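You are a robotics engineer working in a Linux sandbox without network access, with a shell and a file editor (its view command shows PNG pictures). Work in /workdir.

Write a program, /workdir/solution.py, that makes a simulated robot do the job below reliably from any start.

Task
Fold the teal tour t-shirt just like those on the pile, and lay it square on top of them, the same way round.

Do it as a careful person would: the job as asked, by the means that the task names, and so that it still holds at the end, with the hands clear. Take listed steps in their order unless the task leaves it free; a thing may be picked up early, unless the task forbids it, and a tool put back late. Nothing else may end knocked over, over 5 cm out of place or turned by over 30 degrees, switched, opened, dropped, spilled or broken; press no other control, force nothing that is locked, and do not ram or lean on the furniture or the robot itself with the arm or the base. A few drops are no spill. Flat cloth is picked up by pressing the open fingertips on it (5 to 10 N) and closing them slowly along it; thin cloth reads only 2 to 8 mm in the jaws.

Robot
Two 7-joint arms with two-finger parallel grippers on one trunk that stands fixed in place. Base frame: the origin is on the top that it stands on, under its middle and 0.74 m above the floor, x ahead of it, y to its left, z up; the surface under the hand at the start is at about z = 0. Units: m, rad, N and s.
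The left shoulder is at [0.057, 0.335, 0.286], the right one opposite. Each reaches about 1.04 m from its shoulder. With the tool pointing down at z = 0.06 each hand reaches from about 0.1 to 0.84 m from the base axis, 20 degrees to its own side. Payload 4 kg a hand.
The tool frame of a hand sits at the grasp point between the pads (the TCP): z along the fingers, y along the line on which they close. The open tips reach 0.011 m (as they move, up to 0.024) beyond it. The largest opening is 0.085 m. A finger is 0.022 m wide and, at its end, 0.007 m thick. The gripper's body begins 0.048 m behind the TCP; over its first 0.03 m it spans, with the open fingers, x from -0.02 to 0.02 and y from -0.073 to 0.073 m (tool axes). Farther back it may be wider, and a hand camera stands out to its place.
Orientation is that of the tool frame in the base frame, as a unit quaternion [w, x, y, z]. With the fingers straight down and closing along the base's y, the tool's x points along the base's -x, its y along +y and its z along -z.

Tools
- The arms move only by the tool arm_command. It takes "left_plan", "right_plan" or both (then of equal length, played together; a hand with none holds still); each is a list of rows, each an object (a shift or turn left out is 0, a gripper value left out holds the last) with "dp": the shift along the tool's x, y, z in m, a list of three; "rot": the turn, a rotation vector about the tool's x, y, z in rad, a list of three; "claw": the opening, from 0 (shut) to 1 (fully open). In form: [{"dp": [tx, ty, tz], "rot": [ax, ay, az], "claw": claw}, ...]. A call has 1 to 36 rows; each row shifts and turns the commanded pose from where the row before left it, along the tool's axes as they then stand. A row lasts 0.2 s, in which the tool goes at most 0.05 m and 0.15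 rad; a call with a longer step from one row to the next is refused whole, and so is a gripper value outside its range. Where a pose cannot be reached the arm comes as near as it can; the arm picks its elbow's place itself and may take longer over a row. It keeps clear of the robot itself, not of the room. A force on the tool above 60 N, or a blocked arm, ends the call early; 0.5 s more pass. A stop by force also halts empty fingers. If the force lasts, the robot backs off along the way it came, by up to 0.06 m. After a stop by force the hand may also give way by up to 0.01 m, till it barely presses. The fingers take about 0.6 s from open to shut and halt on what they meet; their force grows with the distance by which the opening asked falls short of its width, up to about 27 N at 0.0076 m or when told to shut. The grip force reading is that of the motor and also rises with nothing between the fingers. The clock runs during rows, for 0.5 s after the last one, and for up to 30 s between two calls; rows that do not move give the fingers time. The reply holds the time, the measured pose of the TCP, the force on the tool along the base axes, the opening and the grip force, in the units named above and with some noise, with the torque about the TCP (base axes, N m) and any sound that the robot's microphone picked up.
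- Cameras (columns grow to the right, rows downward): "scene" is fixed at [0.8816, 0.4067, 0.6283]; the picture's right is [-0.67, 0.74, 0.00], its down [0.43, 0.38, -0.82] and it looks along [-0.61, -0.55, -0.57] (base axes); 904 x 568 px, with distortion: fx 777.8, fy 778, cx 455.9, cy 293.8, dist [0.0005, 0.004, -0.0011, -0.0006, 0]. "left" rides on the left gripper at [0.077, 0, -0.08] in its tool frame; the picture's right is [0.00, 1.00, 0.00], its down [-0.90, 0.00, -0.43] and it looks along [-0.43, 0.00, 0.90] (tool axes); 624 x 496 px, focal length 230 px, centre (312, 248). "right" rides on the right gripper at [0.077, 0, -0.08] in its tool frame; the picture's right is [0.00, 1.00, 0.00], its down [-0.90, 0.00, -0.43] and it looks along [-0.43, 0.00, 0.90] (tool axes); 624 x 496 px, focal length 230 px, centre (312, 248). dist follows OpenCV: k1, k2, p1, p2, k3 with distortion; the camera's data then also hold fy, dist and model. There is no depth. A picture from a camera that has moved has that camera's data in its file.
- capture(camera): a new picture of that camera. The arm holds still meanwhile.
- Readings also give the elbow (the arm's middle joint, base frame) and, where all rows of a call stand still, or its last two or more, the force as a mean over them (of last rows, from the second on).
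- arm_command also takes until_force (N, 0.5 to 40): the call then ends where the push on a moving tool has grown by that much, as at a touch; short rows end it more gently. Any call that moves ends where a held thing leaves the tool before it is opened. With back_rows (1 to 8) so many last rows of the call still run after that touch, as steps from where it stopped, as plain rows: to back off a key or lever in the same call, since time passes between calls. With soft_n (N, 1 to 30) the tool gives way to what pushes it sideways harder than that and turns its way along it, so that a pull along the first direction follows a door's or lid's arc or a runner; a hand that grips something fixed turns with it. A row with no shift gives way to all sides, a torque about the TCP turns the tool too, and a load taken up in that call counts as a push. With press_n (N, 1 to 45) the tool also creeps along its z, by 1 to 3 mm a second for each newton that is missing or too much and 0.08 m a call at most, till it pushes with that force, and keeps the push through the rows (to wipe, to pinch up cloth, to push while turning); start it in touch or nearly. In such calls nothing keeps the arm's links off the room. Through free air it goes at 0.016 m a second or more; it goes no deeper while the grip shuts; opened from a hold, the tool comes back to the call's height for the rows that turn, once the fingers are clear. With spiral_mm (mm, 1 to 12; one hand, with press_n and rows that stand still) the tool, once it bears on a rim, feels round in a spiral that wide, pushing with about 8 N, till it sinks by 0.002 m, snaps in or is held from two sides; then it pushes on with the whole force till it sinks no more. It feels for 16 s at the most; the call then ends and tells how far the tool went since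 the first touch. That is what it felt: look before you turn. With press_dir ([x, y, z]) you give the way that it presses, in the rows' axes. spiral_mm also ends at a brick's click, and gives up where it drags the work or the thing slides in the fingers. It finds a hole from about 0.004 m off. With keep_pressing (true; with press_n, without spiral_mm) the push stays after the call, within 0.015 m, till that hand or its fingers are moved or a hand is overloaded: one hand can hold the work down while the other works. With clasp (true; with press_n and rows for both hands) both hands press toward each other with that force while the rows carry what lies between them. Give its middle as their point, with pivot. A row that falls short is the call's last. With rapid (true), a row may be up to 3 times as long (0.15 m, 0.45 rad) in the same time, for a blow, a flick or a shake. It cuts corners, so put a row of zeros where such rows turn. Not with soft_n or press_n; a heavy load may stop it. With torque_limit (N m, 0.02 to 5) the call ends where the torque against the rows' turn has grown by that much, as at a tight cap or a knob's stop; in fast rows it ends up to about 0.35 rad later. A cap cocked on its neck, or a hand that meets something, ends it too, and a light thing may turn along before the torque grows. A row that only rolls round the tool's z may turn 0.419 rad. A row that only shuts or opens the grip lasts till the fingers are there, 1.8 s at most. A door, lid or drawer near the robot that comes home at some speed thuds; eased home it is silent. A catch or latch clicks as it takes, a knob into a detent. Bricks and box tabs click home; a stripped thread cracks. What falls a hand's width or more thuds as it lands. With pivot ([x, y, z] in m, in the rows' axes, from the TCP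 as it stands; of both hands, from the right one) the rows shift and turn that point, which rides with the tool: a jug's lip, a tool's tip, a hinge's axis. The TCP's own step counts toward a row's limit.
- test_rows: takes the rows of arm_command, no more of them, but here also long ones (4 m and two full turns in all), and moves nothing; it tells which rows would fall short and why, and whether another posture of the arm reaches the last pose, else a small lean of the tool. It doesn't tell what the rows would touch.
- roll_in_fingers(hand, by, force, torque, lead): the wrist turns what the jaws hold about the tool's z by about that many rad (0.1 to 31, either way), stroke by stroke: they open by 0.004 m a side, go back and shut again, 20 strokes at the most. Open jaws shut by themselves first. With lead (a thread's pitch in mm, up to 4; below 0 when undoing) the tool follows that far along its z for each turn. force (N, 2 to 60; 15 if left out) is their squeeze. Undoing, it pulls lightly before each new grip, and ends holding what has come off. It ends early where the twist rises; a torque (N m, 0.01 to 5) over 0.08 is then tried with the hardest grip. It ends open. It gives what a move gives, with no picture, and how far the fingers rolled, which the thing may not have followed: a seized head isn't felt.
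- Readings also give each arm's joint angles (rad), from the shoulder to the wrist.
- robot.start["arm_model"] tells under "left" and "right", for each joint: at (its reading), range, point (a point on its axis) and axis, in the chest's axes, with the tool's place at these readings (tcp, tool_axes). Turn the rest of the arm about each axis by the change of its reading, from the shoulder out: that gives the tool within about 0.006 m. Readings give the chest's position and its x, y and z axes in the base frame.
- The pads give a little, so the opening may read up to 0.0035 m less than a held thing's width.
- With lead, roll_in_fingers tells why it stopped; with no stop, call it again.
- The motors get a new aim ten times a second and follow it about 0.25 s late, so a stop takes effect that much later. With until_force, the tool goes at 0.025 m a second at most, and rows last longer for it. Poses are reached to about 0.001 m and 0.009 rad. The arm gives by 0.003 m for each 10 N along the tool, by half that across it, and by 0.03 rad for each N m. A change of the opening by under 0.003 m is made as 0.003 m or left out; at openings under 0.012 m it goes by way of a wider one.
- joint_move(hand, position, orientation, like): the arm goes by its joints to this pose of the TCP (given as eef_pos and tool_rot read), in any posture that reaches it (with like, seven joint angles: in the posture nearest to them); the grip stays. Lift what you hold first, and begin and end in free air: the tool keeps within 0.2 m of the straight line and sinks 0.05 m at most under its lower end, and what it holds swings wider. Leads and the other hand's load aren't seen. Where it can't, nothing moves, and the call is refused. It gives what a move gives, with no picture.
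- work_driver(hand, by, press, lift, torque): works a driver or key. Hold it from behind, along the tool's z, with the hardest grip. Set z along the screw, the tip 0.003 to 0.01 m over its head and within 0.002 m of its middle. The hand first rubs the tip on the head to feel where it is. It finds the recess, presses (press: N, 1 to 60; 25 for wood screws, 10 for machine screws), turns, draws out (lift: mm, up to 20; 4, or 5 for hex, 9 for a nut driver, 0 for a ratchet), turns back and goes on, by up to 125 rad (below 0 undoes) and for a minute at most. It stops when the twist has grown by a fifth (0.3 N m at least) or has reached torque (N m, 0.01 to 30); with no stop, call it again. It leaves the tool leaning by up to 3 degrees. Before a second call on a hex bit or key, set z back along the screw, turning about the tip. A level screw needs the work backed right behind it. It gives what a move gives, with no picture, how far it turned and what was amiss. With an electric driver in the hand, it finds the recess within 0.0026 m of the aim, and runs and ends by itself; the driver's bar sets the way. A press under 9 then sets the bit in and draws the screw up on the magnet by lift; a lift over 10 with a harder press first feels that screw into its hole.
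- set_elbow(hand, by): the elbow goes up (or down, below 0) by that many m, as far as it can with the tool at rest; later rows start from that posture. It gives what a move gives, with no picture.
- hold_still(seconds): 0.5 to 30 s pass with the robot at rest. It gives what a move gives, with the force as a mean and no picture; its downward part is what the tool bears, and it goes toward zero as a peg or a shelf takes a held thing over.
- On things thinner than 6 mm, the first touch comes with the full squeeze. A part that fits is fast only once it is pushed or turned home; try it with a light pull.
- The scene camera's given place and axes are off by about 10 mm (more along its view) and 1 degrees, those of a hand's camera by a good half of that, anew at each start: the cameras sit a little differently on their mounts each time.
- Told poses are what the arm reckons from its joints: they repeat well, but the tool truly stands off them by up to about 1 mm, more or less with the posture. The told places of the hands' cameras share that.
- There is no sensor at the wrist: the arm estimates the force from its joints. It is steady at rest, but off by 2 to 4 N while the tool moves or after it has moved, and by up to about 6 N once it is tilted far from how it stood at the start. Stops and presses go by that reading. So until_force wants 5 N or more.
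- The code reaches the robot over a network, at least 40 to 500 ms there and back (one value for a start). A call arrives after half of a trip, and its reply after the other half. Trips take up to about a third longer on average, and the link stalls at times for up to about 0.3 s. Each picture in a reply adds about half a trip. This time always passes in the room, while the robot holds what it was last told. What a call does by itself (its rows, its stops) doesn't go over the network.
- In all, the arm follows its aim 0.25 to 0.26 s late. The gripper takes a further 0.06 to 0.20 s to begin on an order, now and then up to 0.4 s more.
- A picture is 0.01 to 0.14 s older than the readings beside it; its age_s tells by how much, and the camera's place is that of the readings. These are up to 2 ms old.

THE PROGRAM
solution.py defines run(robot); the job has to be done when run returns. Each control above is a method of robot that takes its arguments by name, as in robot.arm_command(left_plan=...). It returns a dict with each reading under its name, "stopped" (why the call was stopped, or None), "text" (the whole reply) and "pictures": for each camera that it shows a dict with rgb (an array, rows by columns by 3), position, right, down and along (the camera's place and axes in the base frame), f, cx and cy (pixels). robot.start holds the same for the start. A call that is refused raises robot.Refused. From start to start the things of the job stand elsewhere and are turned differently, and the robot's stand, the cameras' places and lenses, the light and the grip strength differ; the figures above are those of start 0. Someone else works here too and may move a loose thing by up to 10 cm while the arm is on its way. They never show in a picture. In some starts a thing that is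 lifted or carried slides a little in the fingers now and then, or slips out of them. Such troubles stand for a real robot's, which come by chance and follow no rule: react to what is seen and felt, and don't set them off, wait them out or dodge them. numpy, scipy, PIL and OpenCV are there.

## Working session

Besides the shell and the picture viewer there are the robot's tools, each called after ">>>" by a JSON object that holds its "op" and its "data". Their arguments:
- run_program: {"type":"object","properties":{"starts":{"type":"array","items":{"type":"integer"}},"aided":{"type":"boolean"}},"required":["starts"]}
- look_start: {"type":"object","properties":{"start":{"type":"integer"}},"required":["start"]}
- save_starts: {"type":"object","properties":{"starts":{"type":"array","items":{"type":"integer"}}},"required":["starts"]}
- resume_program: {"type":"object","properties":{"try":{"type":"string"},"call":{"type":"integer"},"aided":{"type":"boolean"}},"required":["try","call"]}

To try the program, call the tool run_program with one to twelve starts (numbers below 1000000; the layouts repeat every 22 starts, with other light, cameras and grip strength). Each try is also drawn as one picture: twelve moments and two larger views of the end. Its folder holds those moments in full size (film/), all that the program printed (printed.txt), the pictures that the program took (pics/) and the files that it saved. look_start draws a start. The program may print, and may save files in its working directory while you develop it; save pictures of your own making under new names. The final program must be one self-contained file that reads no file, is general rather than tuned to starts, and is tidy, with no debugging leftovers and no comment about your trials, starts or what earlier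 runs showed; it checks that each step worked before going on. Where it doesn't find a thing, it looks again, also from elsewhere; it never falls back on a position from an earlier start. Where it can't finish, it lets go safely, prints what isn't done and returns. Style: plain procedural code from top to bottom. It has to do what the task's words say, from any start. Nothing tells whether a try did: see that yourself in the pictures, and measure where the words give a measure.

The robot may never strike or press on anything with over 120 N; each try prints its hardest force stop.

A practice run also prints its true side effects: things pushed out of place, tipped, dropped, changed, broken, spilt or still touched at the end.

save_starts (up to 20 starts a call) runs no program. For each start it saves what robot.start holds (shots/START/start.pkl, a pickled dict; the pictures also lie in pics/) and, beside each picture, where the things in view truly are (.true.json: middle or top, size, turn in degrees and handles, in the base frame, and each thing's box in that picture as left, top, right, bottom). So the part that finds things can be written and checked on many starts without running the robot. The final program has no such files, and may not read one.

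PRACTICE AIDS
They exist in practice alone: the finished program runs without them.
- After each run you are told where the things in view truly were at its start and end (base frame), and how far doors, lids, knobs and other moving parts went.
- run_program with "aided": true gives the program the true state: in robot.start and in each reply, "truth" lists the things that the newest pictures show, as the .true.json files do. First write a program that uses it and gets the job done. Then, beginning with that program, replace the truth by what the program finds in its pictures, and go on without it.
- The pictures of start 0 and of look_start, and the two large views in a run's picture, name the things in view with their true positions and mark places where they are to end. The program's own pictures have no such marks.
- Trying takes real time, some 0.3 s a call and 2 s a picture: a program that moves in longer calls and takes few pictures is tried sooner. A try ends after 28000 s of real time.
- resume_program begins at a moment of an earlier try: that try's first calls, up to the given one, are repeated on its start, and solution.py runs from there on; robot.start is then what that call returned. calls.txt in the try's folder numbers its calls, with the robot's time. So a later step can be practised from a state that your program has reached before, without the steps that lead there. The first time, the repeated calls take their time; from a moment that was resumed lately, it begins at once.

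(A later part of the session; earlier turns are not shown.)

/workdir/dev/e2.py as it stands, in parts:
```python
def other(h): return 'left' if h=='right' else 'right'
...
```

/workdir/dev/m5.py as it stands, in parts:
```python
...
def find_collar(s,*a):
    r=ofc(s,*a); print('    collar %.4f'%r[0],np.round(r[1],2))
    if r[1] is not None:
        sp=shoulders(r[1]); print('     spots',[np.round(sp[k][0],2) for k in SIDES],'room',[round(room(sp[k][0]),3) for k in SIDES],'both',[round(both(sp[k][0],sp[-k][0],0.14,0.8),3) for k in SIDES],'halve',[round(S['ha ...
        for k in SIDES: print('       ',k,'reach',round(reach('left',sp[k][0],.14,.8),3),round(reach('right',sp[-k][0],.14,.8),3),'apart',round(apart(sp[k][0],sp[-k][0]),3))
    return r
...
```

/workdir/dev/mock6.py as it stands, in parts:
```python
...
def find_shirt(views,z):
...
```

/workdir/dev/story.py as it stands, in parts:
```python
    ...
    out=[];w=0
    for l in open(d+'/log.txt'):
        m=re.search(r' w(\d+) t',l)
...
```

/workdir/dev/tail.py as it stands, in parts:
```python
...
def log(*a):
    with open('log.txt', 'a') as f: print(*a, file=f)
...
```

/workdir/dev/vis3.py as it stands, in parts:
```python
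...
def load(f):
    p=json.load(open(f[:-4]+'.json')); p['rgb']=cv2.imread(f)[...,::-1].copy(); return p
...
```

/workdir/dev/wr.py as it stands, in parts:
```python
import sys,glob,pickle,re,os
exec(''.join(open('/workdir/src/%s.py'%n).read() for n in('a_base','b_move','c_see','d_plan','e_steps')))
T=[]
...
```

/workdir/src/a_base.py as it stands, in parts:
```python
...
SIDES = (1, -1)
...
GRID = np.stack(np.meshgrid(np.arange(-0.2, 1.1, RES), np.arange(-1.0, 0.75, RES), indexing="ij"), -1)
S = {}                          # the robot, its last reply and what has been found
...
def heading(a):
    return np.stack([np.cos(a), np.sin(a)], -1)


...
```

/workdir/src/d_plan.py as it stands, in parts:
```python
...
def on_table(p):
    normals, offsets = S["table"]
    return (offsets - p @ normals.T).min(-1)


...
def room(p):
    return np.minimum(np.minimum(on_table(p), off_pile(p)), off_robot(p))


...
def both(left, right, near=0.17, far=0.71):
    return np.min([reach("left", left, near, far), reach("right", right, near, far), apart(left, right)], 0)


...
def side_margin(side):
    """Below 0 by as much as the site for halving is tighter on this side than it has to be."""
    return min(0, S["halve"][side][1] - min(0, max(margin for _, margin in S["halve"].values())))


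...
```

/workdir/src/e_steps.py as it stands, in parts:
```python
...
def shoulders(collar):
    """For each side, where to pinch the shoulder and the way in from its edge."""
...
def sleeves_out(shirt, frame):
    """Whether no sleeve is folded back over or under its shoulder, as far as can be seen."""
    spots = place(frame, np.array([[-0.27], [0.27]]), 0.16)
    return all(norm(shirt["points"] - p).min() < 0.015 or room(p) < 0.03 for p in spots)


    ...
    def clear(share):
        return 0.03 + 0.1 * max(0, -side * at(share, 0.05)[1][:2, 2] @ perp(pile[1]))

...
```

View /workdir/pics/z0.png

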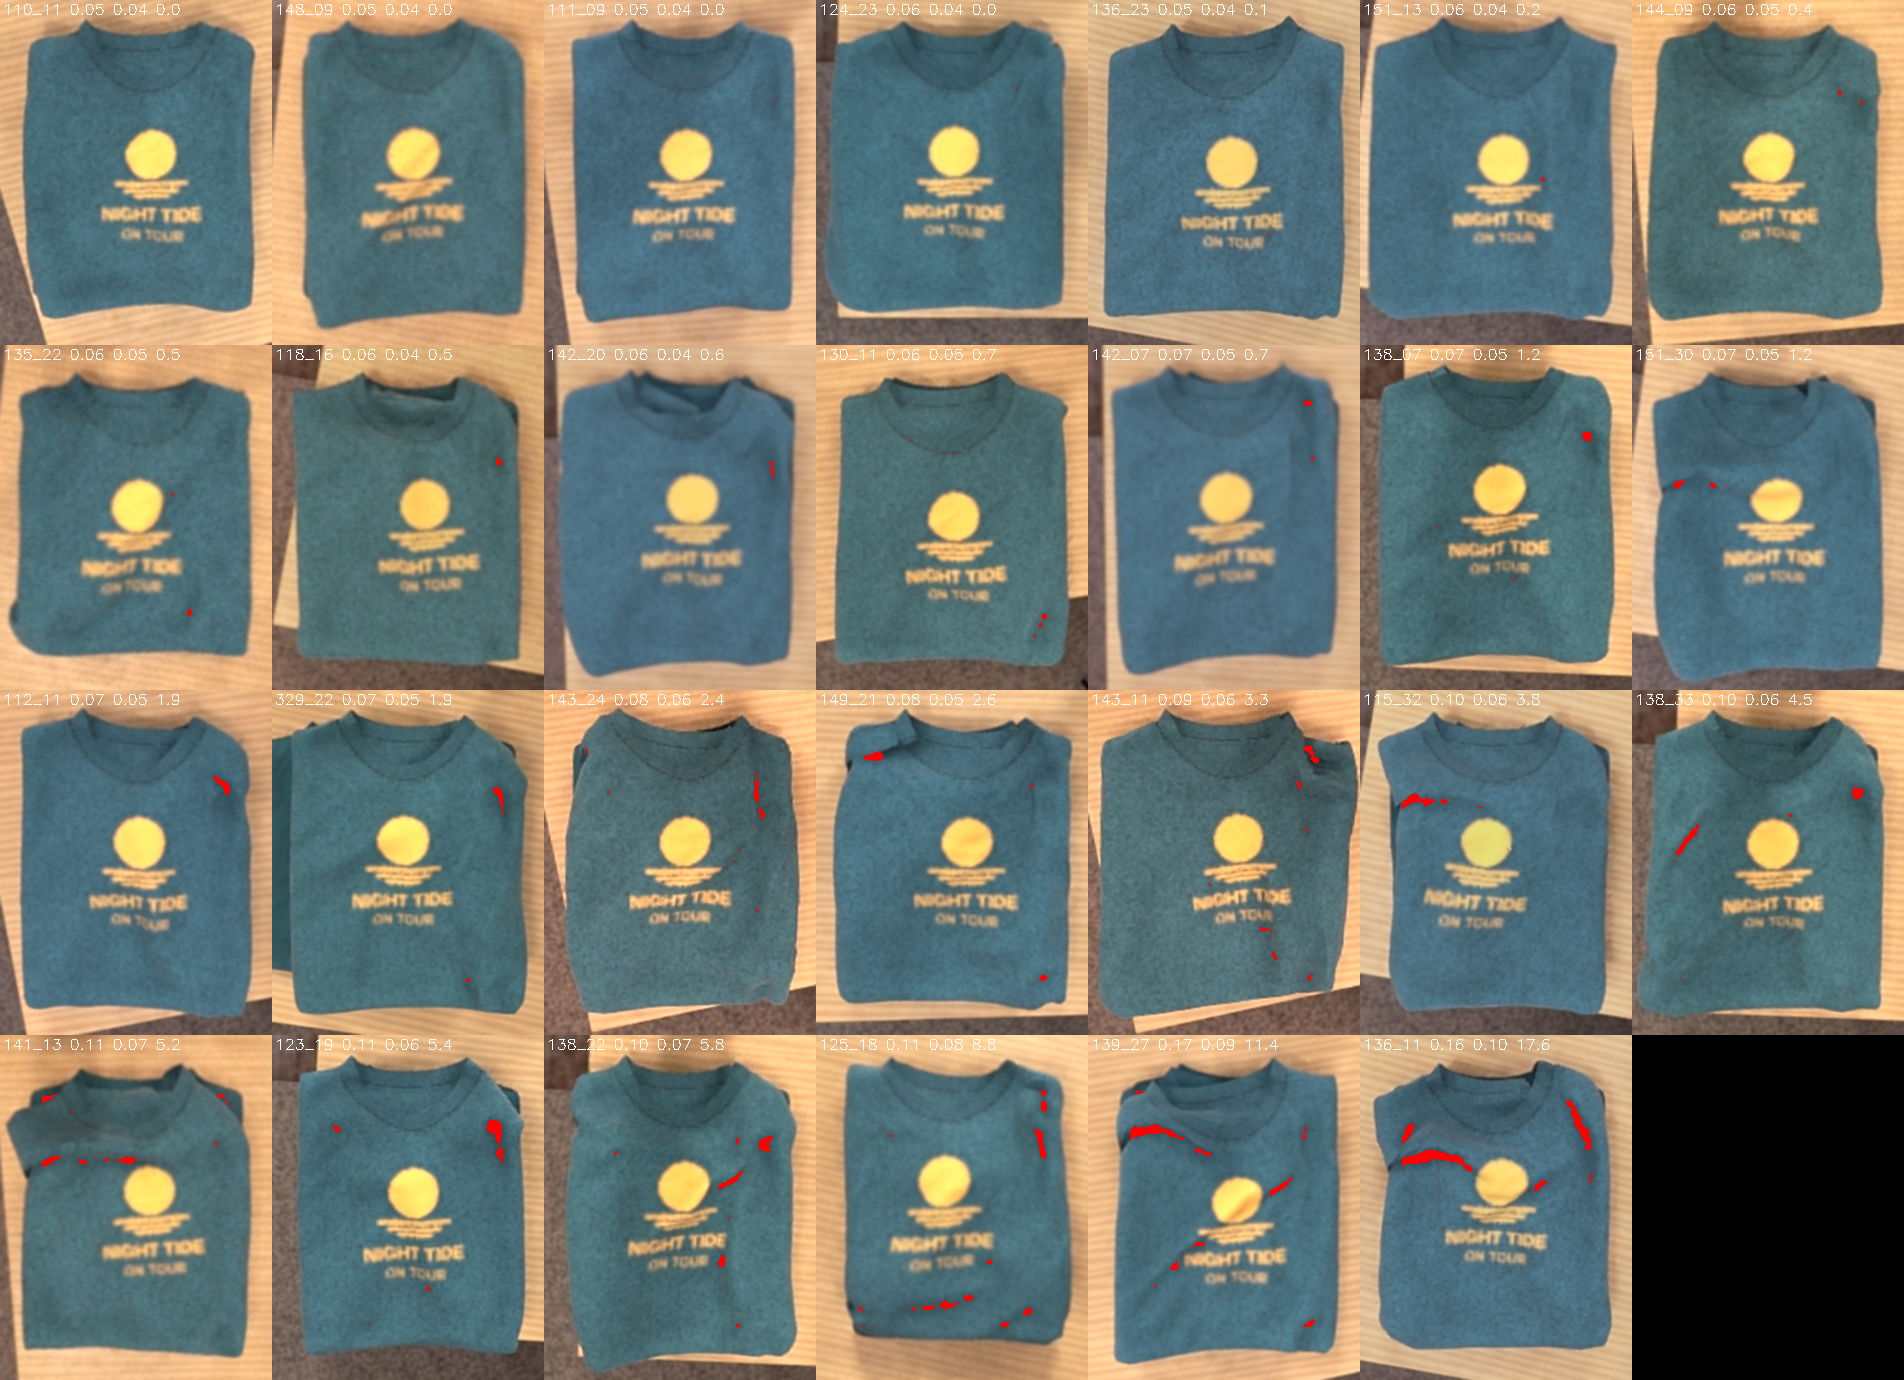

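```bash
cd /workdir; cat > dev/rej.py <<'E'
import sys,glob,pickle,re,os
exec(''.join(open('/workdir/src/%s.py'%n).read() for n in('a_base','b_move','c_see','d_plan','e_steps')))
T=[]
for d in sorted(sum([glob.glob(g) for g in sys.argv[1:]],[])):
    Ls=[l for l in open(d+'/log.txt') if l.startswith(('  LINE','  SAVE','  SPREAD','== '))]
    for i,l in enumerate(Ls):
        m=re.match(r"  LINE (\w+) (-?1) .*held \['(\w+) ([\d.]+)', '(\w+) ([\d.]+)'",l)
        if not m or i+2>=len(Ls) or 'SAVE' not in Ls[i+1]: continue
        hand,sl=m.group(1),int(m.group(2)); held=m.group(3) if hand=='left' else m.group(5); other=m.group(5) if hand=='left' else m.group(3)
        good=max(float(m.group(4)),float(m.group(6)))<=0.05 and held[1]==other[1] and held[0]!=other[0]
        right=good and held==('u0' if sl==1 else 'u1'); acc='SPREAD' in Ls[i+2]
        print(d[5:],hand[0],sl,held,other,'good' if good else '-', 'right' if right else '-', 'ACC' if acc else '-',end=' ')
        if good and not acc and (right or 'ALL' in os.environ):
            k=int(Ls[i+1].split()[1]); L=pickle.load(open(d+'/look%02d_lay_between.pkl'%k,'rb')); S.clear(); S.update(L['S']); S['inside']=on_table(GRID)
            sh=find_shirt(L['data'],0.006); mis,c=find_collar(sh); fr=(c[:2],heading(c[2])); sp=shoulders(c)
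            mg={s: side_margin(s) + 9 * min(both(sp[s][0], sp[-s][0], 0.14, 0.8) + 0.015, 0) for s in SIDES}
            why='ink%d mis%.1f sl%.2f sv%d mg%.3f rm%.2f'%(max(k.sum() for k in sh['inks']),mis*1e3,min(c[3:5]),sleeves_out(sh,fr),max(mg.values()),min(room(p) for p,_ in sp.values())); print(why,end='')
            im=cv2.imread(d+'/top%02d_lay_between.png'%k)[30:400,60:530].copy(); cv2.putText(im,d.split('start')[1]+'_%d %s%d'%(k,hand[0],sl),(3,16),0,0.6,(0,255,255),1); cv2.putText(im,why,(3,360),0,0.55,(0,0,0),2); T.append(im)
        print()
T+=[T[0]*0]*(-len(T)%4)
cv2.imwrite('pics/t0.png',np.vstack([np.hstack(T[i:i+4]) for i in range(0,len(T),4)]))
E
python3 dev/rej.py 'runs/02[01]_*' > /tmp/rej.txt; wc -l /tmp/rej.txt; awk '{print $6,$7,$8}' /tmp/rej.txt | sort | uniq -c; grep ink /tmp/rej.txt
```

```text
155 /tmp/rej.txt
     45 - - -
      2 - - ACC
     45 good - -
     23 good right -
     40 good right ACC
020_start112 l 1 u0 h0 good right - ink0 mis9.6 sl0.55 sv1 mg0.000 rm-0.02
020_start118 l 1 u0 h0 good right - ink23 mis4.8 sl0.60 sv1 mg0.000 rm0.01
020_start121 l 1 u0 h0 good right - ink726 mis2.8 sl0.32 sv1 mg-0.026 rm0.03
020_start121 l 1 u0 h0 good right - ink736 mis2.3 sl0.42 sv1 mg-0.026 rm0.06
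020_start121 l 1 u0 h0 good right - ink630 mis4.1 sl0.45 sv1 mg-0.026 rm0.06
020_start121 l 1 u0 h0 good right - ink50 mis6.4 sl-0.05 sv1 mg-0.026 rm0.00
020_start121 l 1 u0 h0 good right - ink244 mis1.3 sl0.48 sv1 mg-0.026 rm0.04
020_start123 l -1 u1 h1 good right - ink0 mis4.5 sl-0.28 sv1 mg0.000 rm0.10
020_start124 l -1 u1 h1 good right - ink10 mis5.5 sl-0.26 sv0 mg0.000 rm0.02
020_start124 r -1 u1 h1 good right - ink142 mis4.5 sl0.45 sv1 mg0.000 rm0.09
020_start127 l -1 u1 h1 good right - ink0 mis1.8 sl0.43 sv1 mg0.000 rm0.11
020_start127 l -1 u1 h1 good right - ink402 mis4.8 sl0.38 sv1 mg0.000 rm0.12
020_start127 l -1 u1 h1 good right - ink0 mis1.8 sl0.43 sv1 mg0.000 rm0.17
020_start130 r -1 u1 h1 good right - ink740 mis2.7 sl0.49 sv0 mg-0.013 rm0.19
021_start135 l -1 u1 h1 good right - ink199 mis2.3 sl0.48 sv1 mg0.000 rm0.02
021_start139 l -1 u1 h1 good right - ink0 mis3.0 sl0.19 sv0 mg0.000 rm0.16
021_start139 r -1 u1 h1 good right - ink416 mis1.6 sl0.45 sv0 mg0.000 rm0.17
021_start143 r -1 u1 h1 good right - ink137 mis1.9 sl0.42 sv1 mg-0.026 rm0.06
021_start144 r 1 u0 h0 good right - ink61 mis1.7 sl0.29 sv0 mg0.000 rm0.11
021_start149 l -1 u1 h1 good right - ink750 mis1.5 sl0.44 sv0 mg0.000 rm0.15
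021_start149 l -1 u1 h1 good right - ink733 mis1.4 sl0.41 sv0 mg0.000 rm0.15
021_start329 l -1 u1 h1 good right - ink0 mis5.7 sl-0.20 sv0 mg0.000 rm0.21
021_start329 l 1 u0 h0 good right - ink496 mis1.7 sl0.43 sv0 mg0.000 rm0.16
```

View /workdir/pics/t0.png

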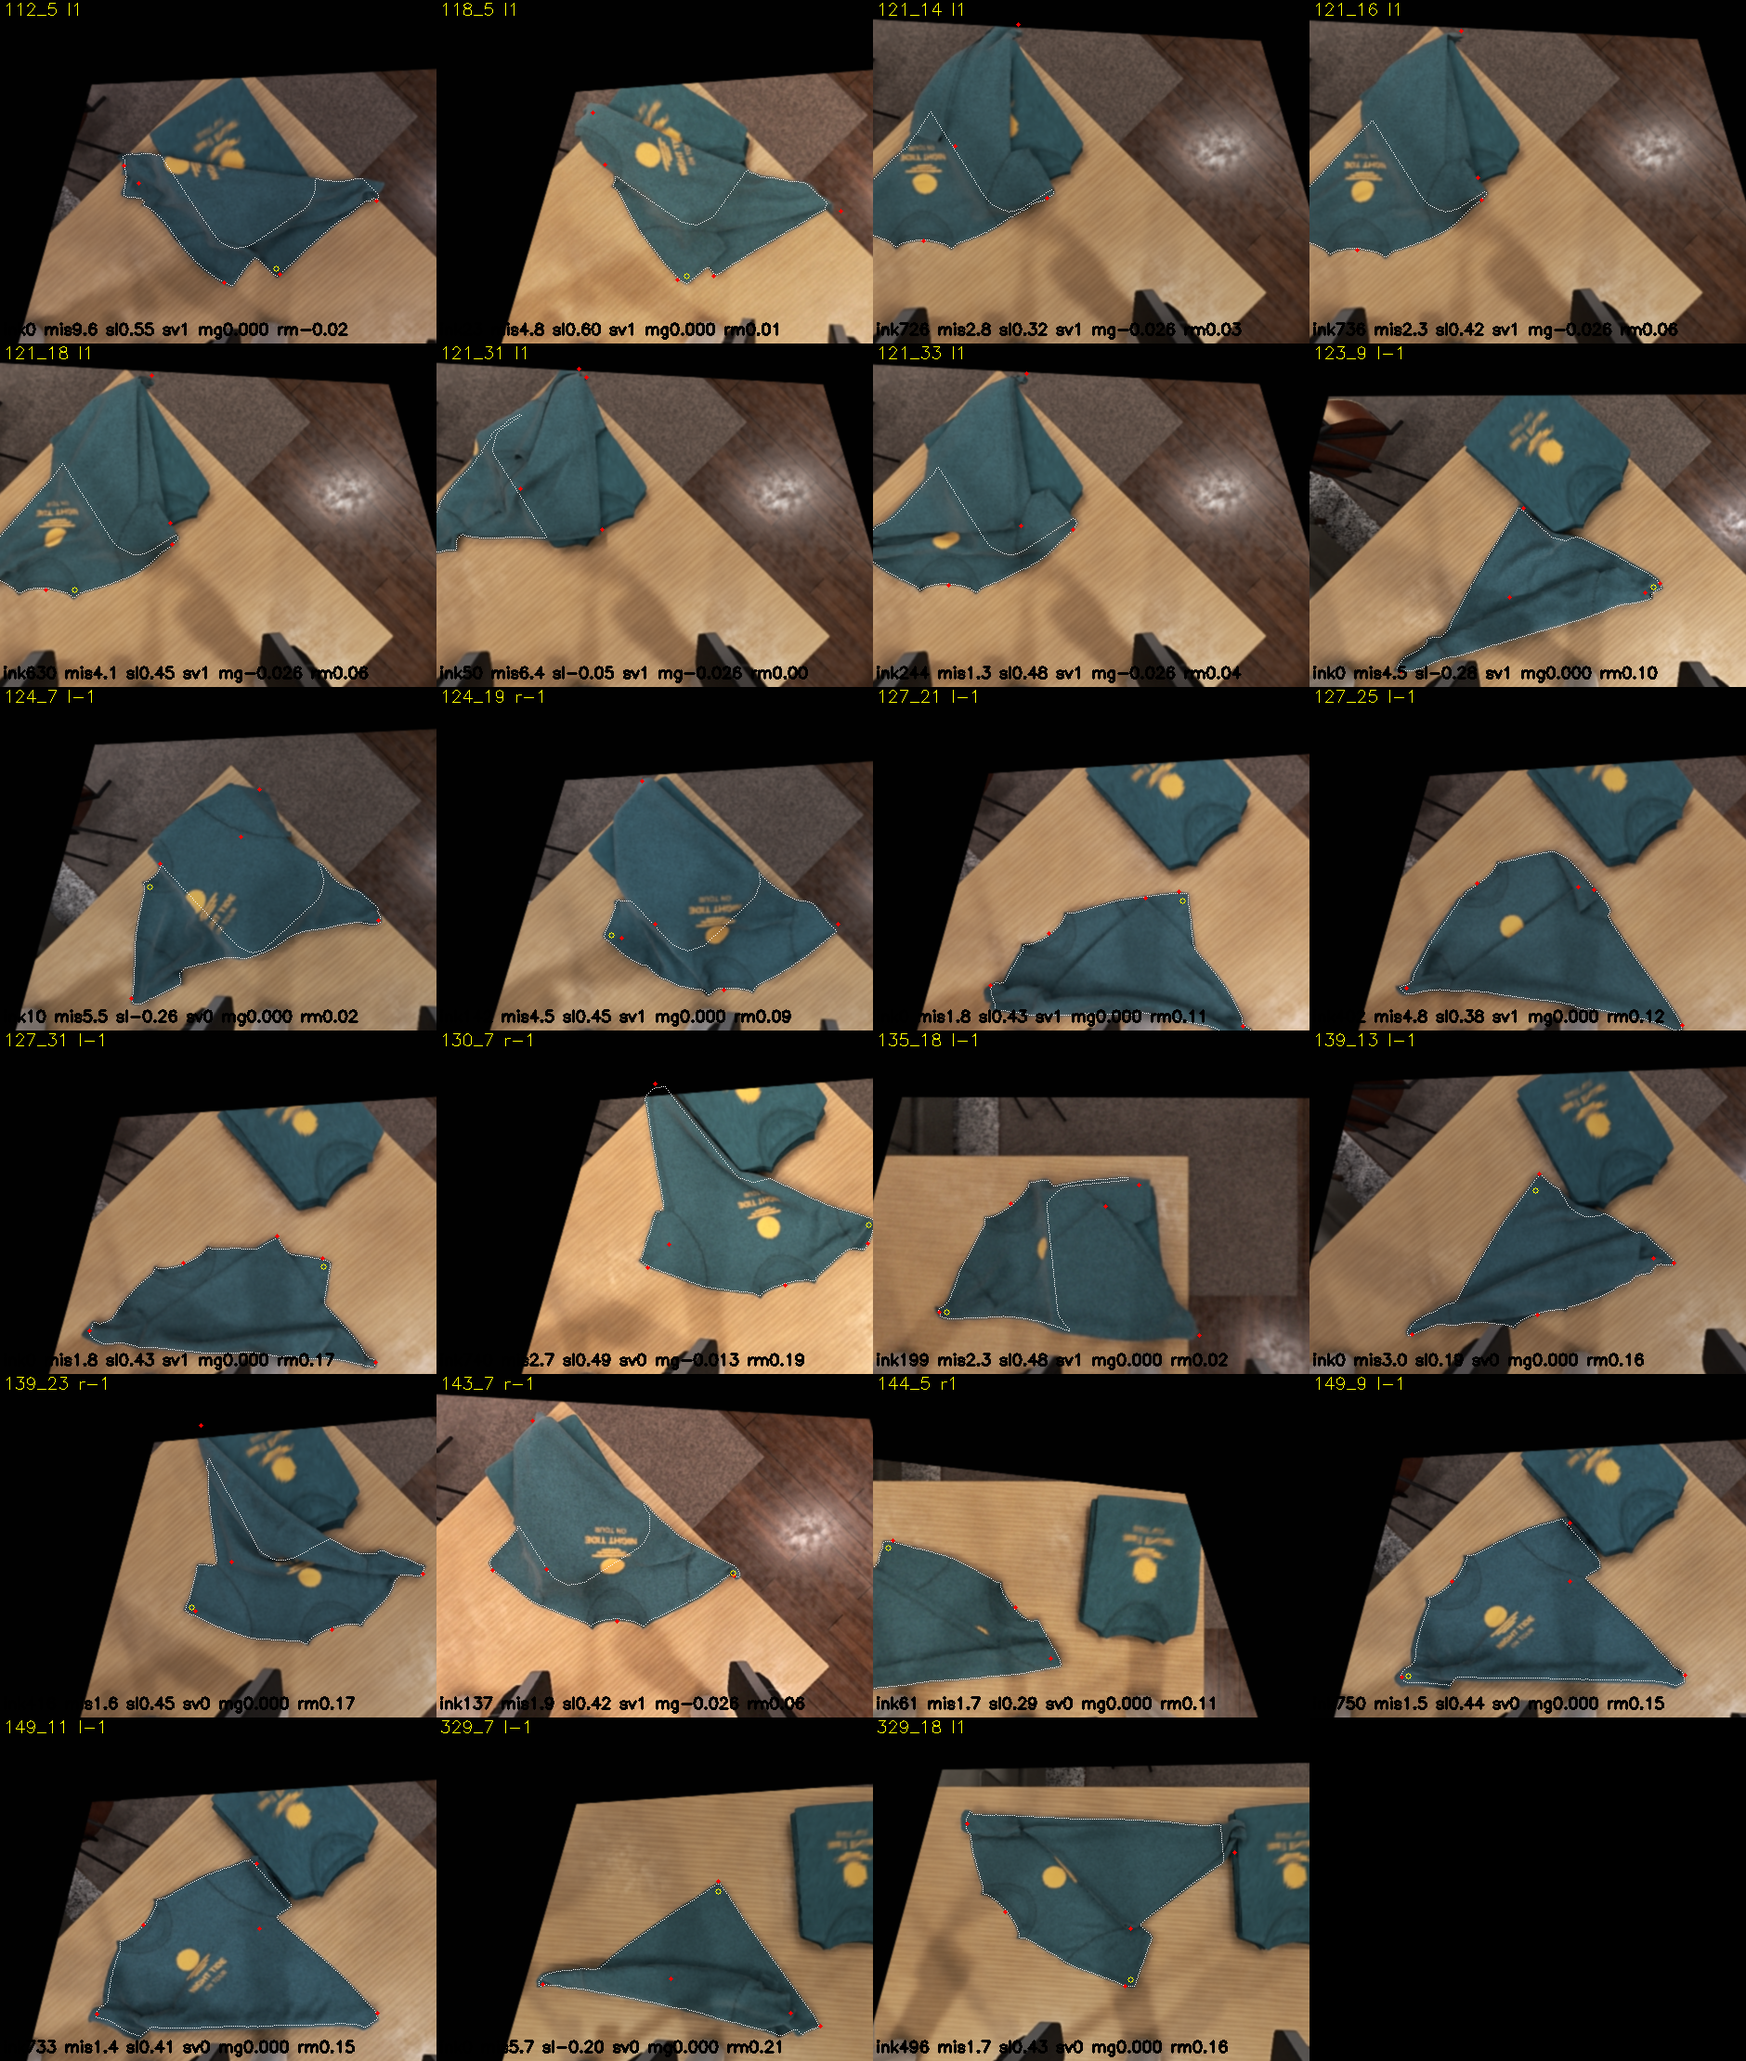

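```bash
cd /workdir; wc -l src/*.py; cat src/a_base.py src/b_move.py
```

```text
  111 src/a_base.py
  235 src/b_move.py
  257 src/c_see.py
  132 src/d_plan.py
  362 src/e_steps.py
 1097 total
"""Fold a crumpled t-shirt and lay it on the pile of folded ones.

1. Survey: calibrate the hand cameras, find the table's edges and the pile.
2. Spread: hang the shirt from a corner, take the end that hangs lowest with the
   other hand and lay it down between both, until the collar lies open.
3. Halve: lift it by the shoulders and lay it down with the hem folded under.
4. Stack: lift it along one side's fold line and lay it on the pile so that both
   sides fold under.

Places on the shirt are (u, v): u across from the middle, v down from the collar.
A frame is (middle of the collar, direction from the collar to the hem).
"""
import itertools

import cv2
import numpy as np
from scipy import ndimage as ndi
from scipy.optimize import least_squares
from scipy.spatial.transform import Rotation

HANDS = ("left", "right")
SIDES = (1, -1)
SIDE = {"left": 1, "right": -1}
OTHER = {"left": "right", "right": "left"}
BASE = {"left": np.array([0.06, 0.33]), "right": np.array([0.06, -0.33])}
MAST = np.zeros(2)
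SHOULDER_Z, UPPER_ARM, FOREARM, HAND = 0.286, 0.4208, 0.3143, 0.334
ARM_REACH = 1.05
TIP = 0.024                     # from the TCP to the ends of the shut fingers
JAW = 0.085
BODY = np.array([[x, y, -0.07] for x in (-0.02, 0.02) for y in (-0.06, 0.06)]   # from the fingertips, tool axes
                + [[x, y, -0.04] for x in (-0.015, 0.015) for y in (-0.05, 0.05)]
                + [[0.105, y, -0.1] for y in (-0.025, 0.025)]
                + [[0.05 * np.cos(a), 0.05 * np.sin(a), z] for a in np.arange(8) * np.pi / 4 for z in (-0.14, -0.33)])

SHIRT_LENGTH = 0.665
FOLDED = np.array([0.275, 0.35])    # first guess at the width and length of a folded shirt
COLLAR_U = 0.077
SHOULDER_SLOPE = 0.47
SUN_V = 0.172                   # middle of the round print
HOLD_U, HOLD_V = 0.2, 0.08      # where the shoulders are held
LOOP = 0.026                    # cloth used up by the bend of a fold
HALVE_TOLERANCE, COLLAR_TOLERANCE = 0.019, 0.004
SKEW = 0.06                     # by how much the halved shirt hangs askew, per metre
WIDE_PINCH, HEM_BITE = 0.06, 0.025
INLAND = 0.18                   # a lifted shirt is kept so far from the table's edge, in case it slips
ATTEMPTS, TIME_LIMIT = 20, 2400

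RES = 0.0025
CORNER = np.array([-0.2, -1.0])
GRID = np.stack(np.meshgrid(np.arange(-0.2, 1.1, RES), np.arange(-1.0, 0.75, RES), indexing="ij"), -1)

S = {}                          # the robot, its last reply and what has been found


class Mishap(Exception):
    """A step did not work; the shirt has to be put down and looked at again."""


# ---------------------------------------------------------------- geometry

def turn(v):
    return Rotation.from_rotvec(v).as_matrix()


def norm(v):
    return np.linalg.norm(v, axis=-1)


def unit(v):
    return v / np.maximum(norm(v), 1e-9)[..., None]


def perp(v):
    return np.stack([-v[..., 1], v[..., 0]], -1)


def dot(a, b):
    return (a * b).sum(-1)


def angle(v):
    return np.arctan2(v[..., 1], v[..., 0])


def heading(a):
    return np.stack([np.cos(a), np.sin(a)], -1)


def wrap(a, period=2 * np.pi):
    return (a + period / 2) % period - period / 2


def eased(n):
    u = np.arange(1, n + 1) / n
    return u - np.sin(2 * np.pi * u) / (2 * np.pi)


def place(frame, u, v):
    return frame[0] + u * perp(frame[1]) + v * frame[1]


def within(frame, p):
    return dot(p - frame[0], perp(frame[1])), dot(p - frame[0], frame[1])


def off_segment(a, b, p):
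    t = np.clip(dot(p - a, b - a) / np.maximum(dot(b - a, b - a), 1e-9), 0, 1)
    return norm(a + t[..., None] * (b - a) - p)


# ---------------------------------------------------------------- moving

def pose(hand):
    """Place of the fingertips, and the tool's axes."""
    w, x, y, z = S["reply"][hand + "_tool_rot"]
    axes = Rotation.from_quat([x, y, z, w]).as_matrix()
    return np.array(S["reply"][hand + "_eef_pos"], float) + TIP * axes[:, 2], axes


def tip(hand):
    return pose(hand)[0]


def gap(hand):
    return S["reply"][hand + "_finger_gap"]


def holding(hand):
    return 0.0012 < gap(hand) < 0.025


def azimuth(hand, p):
    return angle(p[:2] - BASE[hand])


def twist_in(hand, p, axes):
    """How far a tool with these axes is turned about its own z, from the plane of its arm."""
    return wrap(angle(axes[:2, 0] + axes[2, 0] / (1 - axes[2, 2]) * axes[:2, 2]) - azimuth(hand, p))


def twist_of(hand):
    return twist_in(hand, *pose(hand))


def ground(p, clear=0.012):
    """Height of what lies under p, with the pile taken as wider by clear."""
    return S["top"] * np.clip(1 - (off_pile(p[..., :2]) - clear) / 0.015, 0, 1) if "pile" in S else 0 * p[..., 0]


def aim(hand, p, twist, lean=0.0):
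    """Tool axes at p: as near to the given outward lean as the arm allows."""
    a, t = azimuth(hand, p), np.linspace(-0.6, 1.7, 461)
    out, up = norm(p[:2] - BASE[hand]) - HAND * np.sin(t), p[2] + HAND * np.cos(t) - SHOULDER_Z
    span = np.hypot(out, up)
    bend = np.arccos(np.clip((FOREARM ** 2 + span ** 2 - UPPER_ARM ** 2) / (2 * FOREARM * span), -1, 1))
    wrist = np.arctan2(up, out) - bend + np.pi / 2 - t
    strain = np.maximum([span - 0.705, 0.27 - span, 0.5 * (0.14 - out), 0.2 * (wrist - 1.9)], 0).sum(0)
    lean = t[(0.02 * abs(t - lean) + strain).argmin()]
    return turn(-lean * np.r_[perp(heading(a)), 0]) @ turn([0, 0, a + twist]) @ np.diag([1.0, -1.0, -1.0])


def sunk(p, axes):
    """How deep the gripper's body would be in the table or the pile."""
    body = p + BODY @ axes.T
    return max(0.0, (ground(body) + 0.006 - body[:, 2]).max())


def goal(hand, p, twist, opening=None, lean=0.0):
    """The pose nearest to p that is in reach and clear of the table and the pile."""
    out = p[:2] - BASE[hand]
    far = np.sqrt(ARM_REACH ** 2 - (p[2] - SHOULDER_Z) ** 2)
    near = np.interp(p[2], [0.3, 0.45, 0.62, 0.8], [0.15, 0.19, 0.22, 0.28])
    p = np.r_[BASE[hand] + unit(out) * np.clip(norm(out), near, far), p[2]]
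    p[2] = max(p[2], ground(p, 0.028) + 0.012)
    axes = aim(hand, p, np.clip(twist, -2.8, 2.8), lean)
    return p + [0, 0, sunk(p, axes)], axes, opening


def shifted(hand, by, opening=None):
    p, axes = pose(hand)
    return p + by, axes, opening


def move(legs, step=0.13, **options):
    """Go through legs, each a dict of hand: (fingertips, axes, opening), in rows of at most step."""
    hands = [h for h in HANDS if any(h in leg for leg in legs)]
    rapid, empty = step > 0.045, all(gap(h) > 0.07 for h in hands)
    now, plans = {h: pose(h) for h in hands}, {h: [] for h in hands}
    for leg in legs:
        ends = {h: leg.get(h, (*now[h], None)) for h in hands}
        spins = {h: Rotation.from_matrix(now[h][1].T @ ends[h][1]).as_rotvec() for h in hands}
        rows = 1 + int(max(max(norm(ends[h][0] - now[h][0]) / step, norm(spins[h]) / (0.4 if rapid else 0.14))
                           for h in hands))
        for h in hands:
            axes = now[h][1]
            for _ in range(rows):
                turned = axes @ turn(spins[h] / rows)
                shift = axes.T @ ((ends[h][0] - now[h][0]) / rows - TIP * (turned - axes)[:, 2])
                row = {"dp": shift.tolist(), "rot": (spins[h] / rows).tolist()}
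                if ends[h][2] is not None:
                    row["claw"] = float(ends[h][2] / JAW)
                plans[h].append(row)
                axes = turned
            now[h] = ends[h][0], axes
    if rapid:
        options["rapid"] = True
    for i in range(0, len(plans[hands[0]]), 36):
        S["reply"] = S["robot"].arm_command(**{h + "_plan": plans[h][i:i + 36] for h in hands}, **options)
        stopped = S["reply"]["stopped"]
        if stopped and "left the tool" in stopped and empty:    # open fingers came off what they had touched
            return move([leg for leg in legs if leg][-1:], step)
        if stopped and ("left the tool" in stopped or "until_force" not in options):
            raise Mishap(stopped)


def posture(hand, p, axes):
    """Joint angles, roughly, that reach this pose with the elbow up."""
    wrist = p - HAND * axes[:, 2] - np.r_[BASE[hand], SHOULDER_Z]
    a, span = angle(wrist), np.clip(norm(wrist), 0.25, 0.73)
    shoulder = (np.arctan2(norm(wrist[:2]), wrist[2])
                - np.arccos((UPPER_ARM ** 2 + span ** 2 - FOREARM ** 2) / (2 * UPPER_ARM * span)))
    elbow = np.pi - np.arccos((UPPER_ARM ** 2 + FOREARM ** 2 - span ** 2) / (2 * UPPER_ARM * FOREARM))
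    lean = np.arctan2(axes[:2, 2] @ heading(a), -axes[2, 2])
    return [float(q) for q in (-SIDE[hand] * a, shoulder, 0, elbow, 0, np.pi - shoulder - elbow - lean,
                               -SIDE[hand] * twist_in(hand, p, axes))]


def travel(goals):
    """Bring empty hands to their goals through free air."""
    low = {h: goal(h, np.r_[tip(h)[:2], S["top"] + 0.13], twist_of(h)) for h in goals if tip(h)[2] < S["top"] + 0.09}
    if low:
        move([low])
    todo = sorted(goals, key=lambda h: -norm(goals[h][0] - tip(OTHER[h])))
    for hand in todo * 2:
        p, axes = goals[hand][:2]
        if hand not in todo:
            continue
        x, y, z, w = Rotation.from_matrix(axes).as_quat().tolist()
        try:
            S["reply"] = S["robot"].joint_move(hand=hand, position=(p - TIP * axes[:, 2]).tolist(),
                                               orientation=[w, x, y, z], like=posture(hand, p, axes))
        except S["robot"].Refused:
            continue
        if S["reply"]["stopped"]:
            raise Mishap(S["reply"]["stopped"])
        todo = [h for h in todo if h != hand]
    if todo:
        move([{h: goals[h] for h in todo}])


def parked(hand):
    return goal(hand, np.array([0.25, SIDE[hand] * 0.66, 0.45]), np.clip(twist_of(hand), -1.5, 1.5), JAW)


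def grip_pose(hand, spot, closing, later=0.0, beside=None):
    """Pose in which both fingertips touch the cloth at spot and close about along closing. The tool is
    to be turned by later afterwards; the other hand may be at work beside it."""
    options = []
    for twist in np.arange(-2.6, 2.61, 0.04):
        axes = aim(hand, spot, twist)
        p = spot + [0, 0, 0.02 * abs(axes[2, 1]) + 0.008 * abs(axes[2, 0])]
        cost = (abs(wrap(angle(axes[:, 1]) - angle(closing), np.pi)) + 6 * abs(axes[2, 1]) + 80 * sunk(p, axes)
                + 0.03 * abs(twist + later / 2) + 2 * max(0, abs(twist + later) - 2.6))
        if beside is not None:
            cost += 3 * max(0, 0.16 - norm(spot[:2] + 0.08 * axes[:2, 0] - beside[:2]))
        options.append((cost, p, axes))
    return min(options, key=lambda option: option[0])[1:]


def pinch(poses, opening=0.04, least=0.0018):
    """Press the open fingertips on the cloth and close them along it, till each hand holds at least so much."""
    def at(hand, width, up, wiggle=0.0):
        p, axes = poses[hand]
        short = 0.057 - np.sqrt(0.057 ** 2 - (width / 2 - 0.0063) ** 2)     # open fingers end short of shut ones
        return p + short * axes[:, 2] + [0, 0, up], axes @ turn([0, 0, wiggle]), width

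    hands = list(poses)
    travel({h: at(h, opening, S["top"] + 0.09) for h in hands})
    move([{h: at(h, opening, S["top"] + 0.015) for h in hands}], 0.04)
    for deeper in (0.0, 0.0015, 0.003):
        down = [{h: at(h, opening, up) for h in hands} for up in (0.012, 0.012, 0.006, -deeper)]
        shut = [{h: at(h, opening * (1 - i / 7), 0.001 * i / 7 - deeper, 0.015 * (-1) ** i) for h in hands}
                for i in range(1, 8)]
        move(down + shut + [{}], 0.012)
        hands = [h for h in hands if gap(h) < least]
        if not hands:
            return
        opening += 0.007
        move([{h: shifted(h, [0, 0, 0.002], opening) for h in hands}, {}], 0.012)
    raise Mishap("the fingers caught too little cloth")


def let_go(hands, away=np.zeros(2)):
    move([{h: shifted(h, [0, 0, 0.002], 0.04) for h in hands}, {h: shifted(h, [0, 0, 0.004]) for h in hands}, {},
          {h: shifted(h, np.r_[away, 0.05]) for h in hands}, {h: shifted(h, np.r_[away, 0.09], JAW) for h in hands}], 0.03)


def open_hands():
    shut = [h for h in HANDS if gap(h) < 0.9 * JAW]
    if shut:
        move([{h: shifted(h, [0, 0, 0.003], JAW) for h in shut}, {}, {}], 0.03)


def line():
    """Middle (x, y, z), direction from right to left and length of the line between the hands."""
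    left, right = tip("left"), tip("right")
    return np.r_[(left + right) / 2, np.pi / 2 + wrap(angle(left - right) - np.pi / 2), norm(left - right)]


def sweep(lines, step=0.13):
    """Take the line between the hands through these; the tools turn with it."""
    turned = line()[3]
    yaw = {h: twist_of(h) + azimuth(h, tip(h)) - turned for h in HANDS}
    legs = []
    for x, y, z, a, width in lines:
        ends = {h: np.r_[[x, y] + SIDE[h] * width / 2 * heading(a), z] for h in HANDS}
        for h in HANDS * 2:     # where one hand falls short, the other must not pull away from it
            ends[h] = goal(h, ends[h], 0)[0]
            between = ends[OTHER[h]] - ends[h]
            ends[OTHER[h]] = ends[h] + unit(between) * min(norm(between), width)
        legs.append({h: goal(h, ends[h], yaw[h] + a - azimuth(h, ends[h])) for h in HANDS})
    move(legs, step)
    if not all(holding(h) for h in HANDS):
        raise Mishap("the cloth slipped out of the fingers")


def glide(end):
    """Take the line there so gently that the cloth hardly swings."""
    start = line()
    way = norm((end - start)[:3]) + abs(end - start)[3] * end[4] / 2
    sweep([start + (end - start) * share for share in eased(4 + int(way / 0.055))])


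def lay(end, outward, track, drift=np.zeros(2), slew=0.0):
    """Carry the cloth to the start of the track, a list of (distance outward, height) from the line end,
    and follow it. For each metre of height the line keeps aside by drift and turned by slew."""
    track = np.array(track, float)
    travelled = np.r_[0, np.cumsum(norm(np.diff(track, axis=0)))]
    marks = np.concatenate([[0]] + [np.linspace(a, b, 2 + int((b - a) / 0.042))[1:] for a, b in zip(travelled, travelled[1:])])
    lines = [end + np.r_[out * outward + up * drift, up, up * slew, 0]
             for out, up in zip(np.interp(marks, travelled, track[:, 0]), np.interp(marks, travelled, track[:, 1]))]
    glide(np.r_[lines[0][:2], max(lines[0][2] + 0.03, line()[2] - 0.05), lines[0][3:]])
    sweep(lines, 0.06)
```

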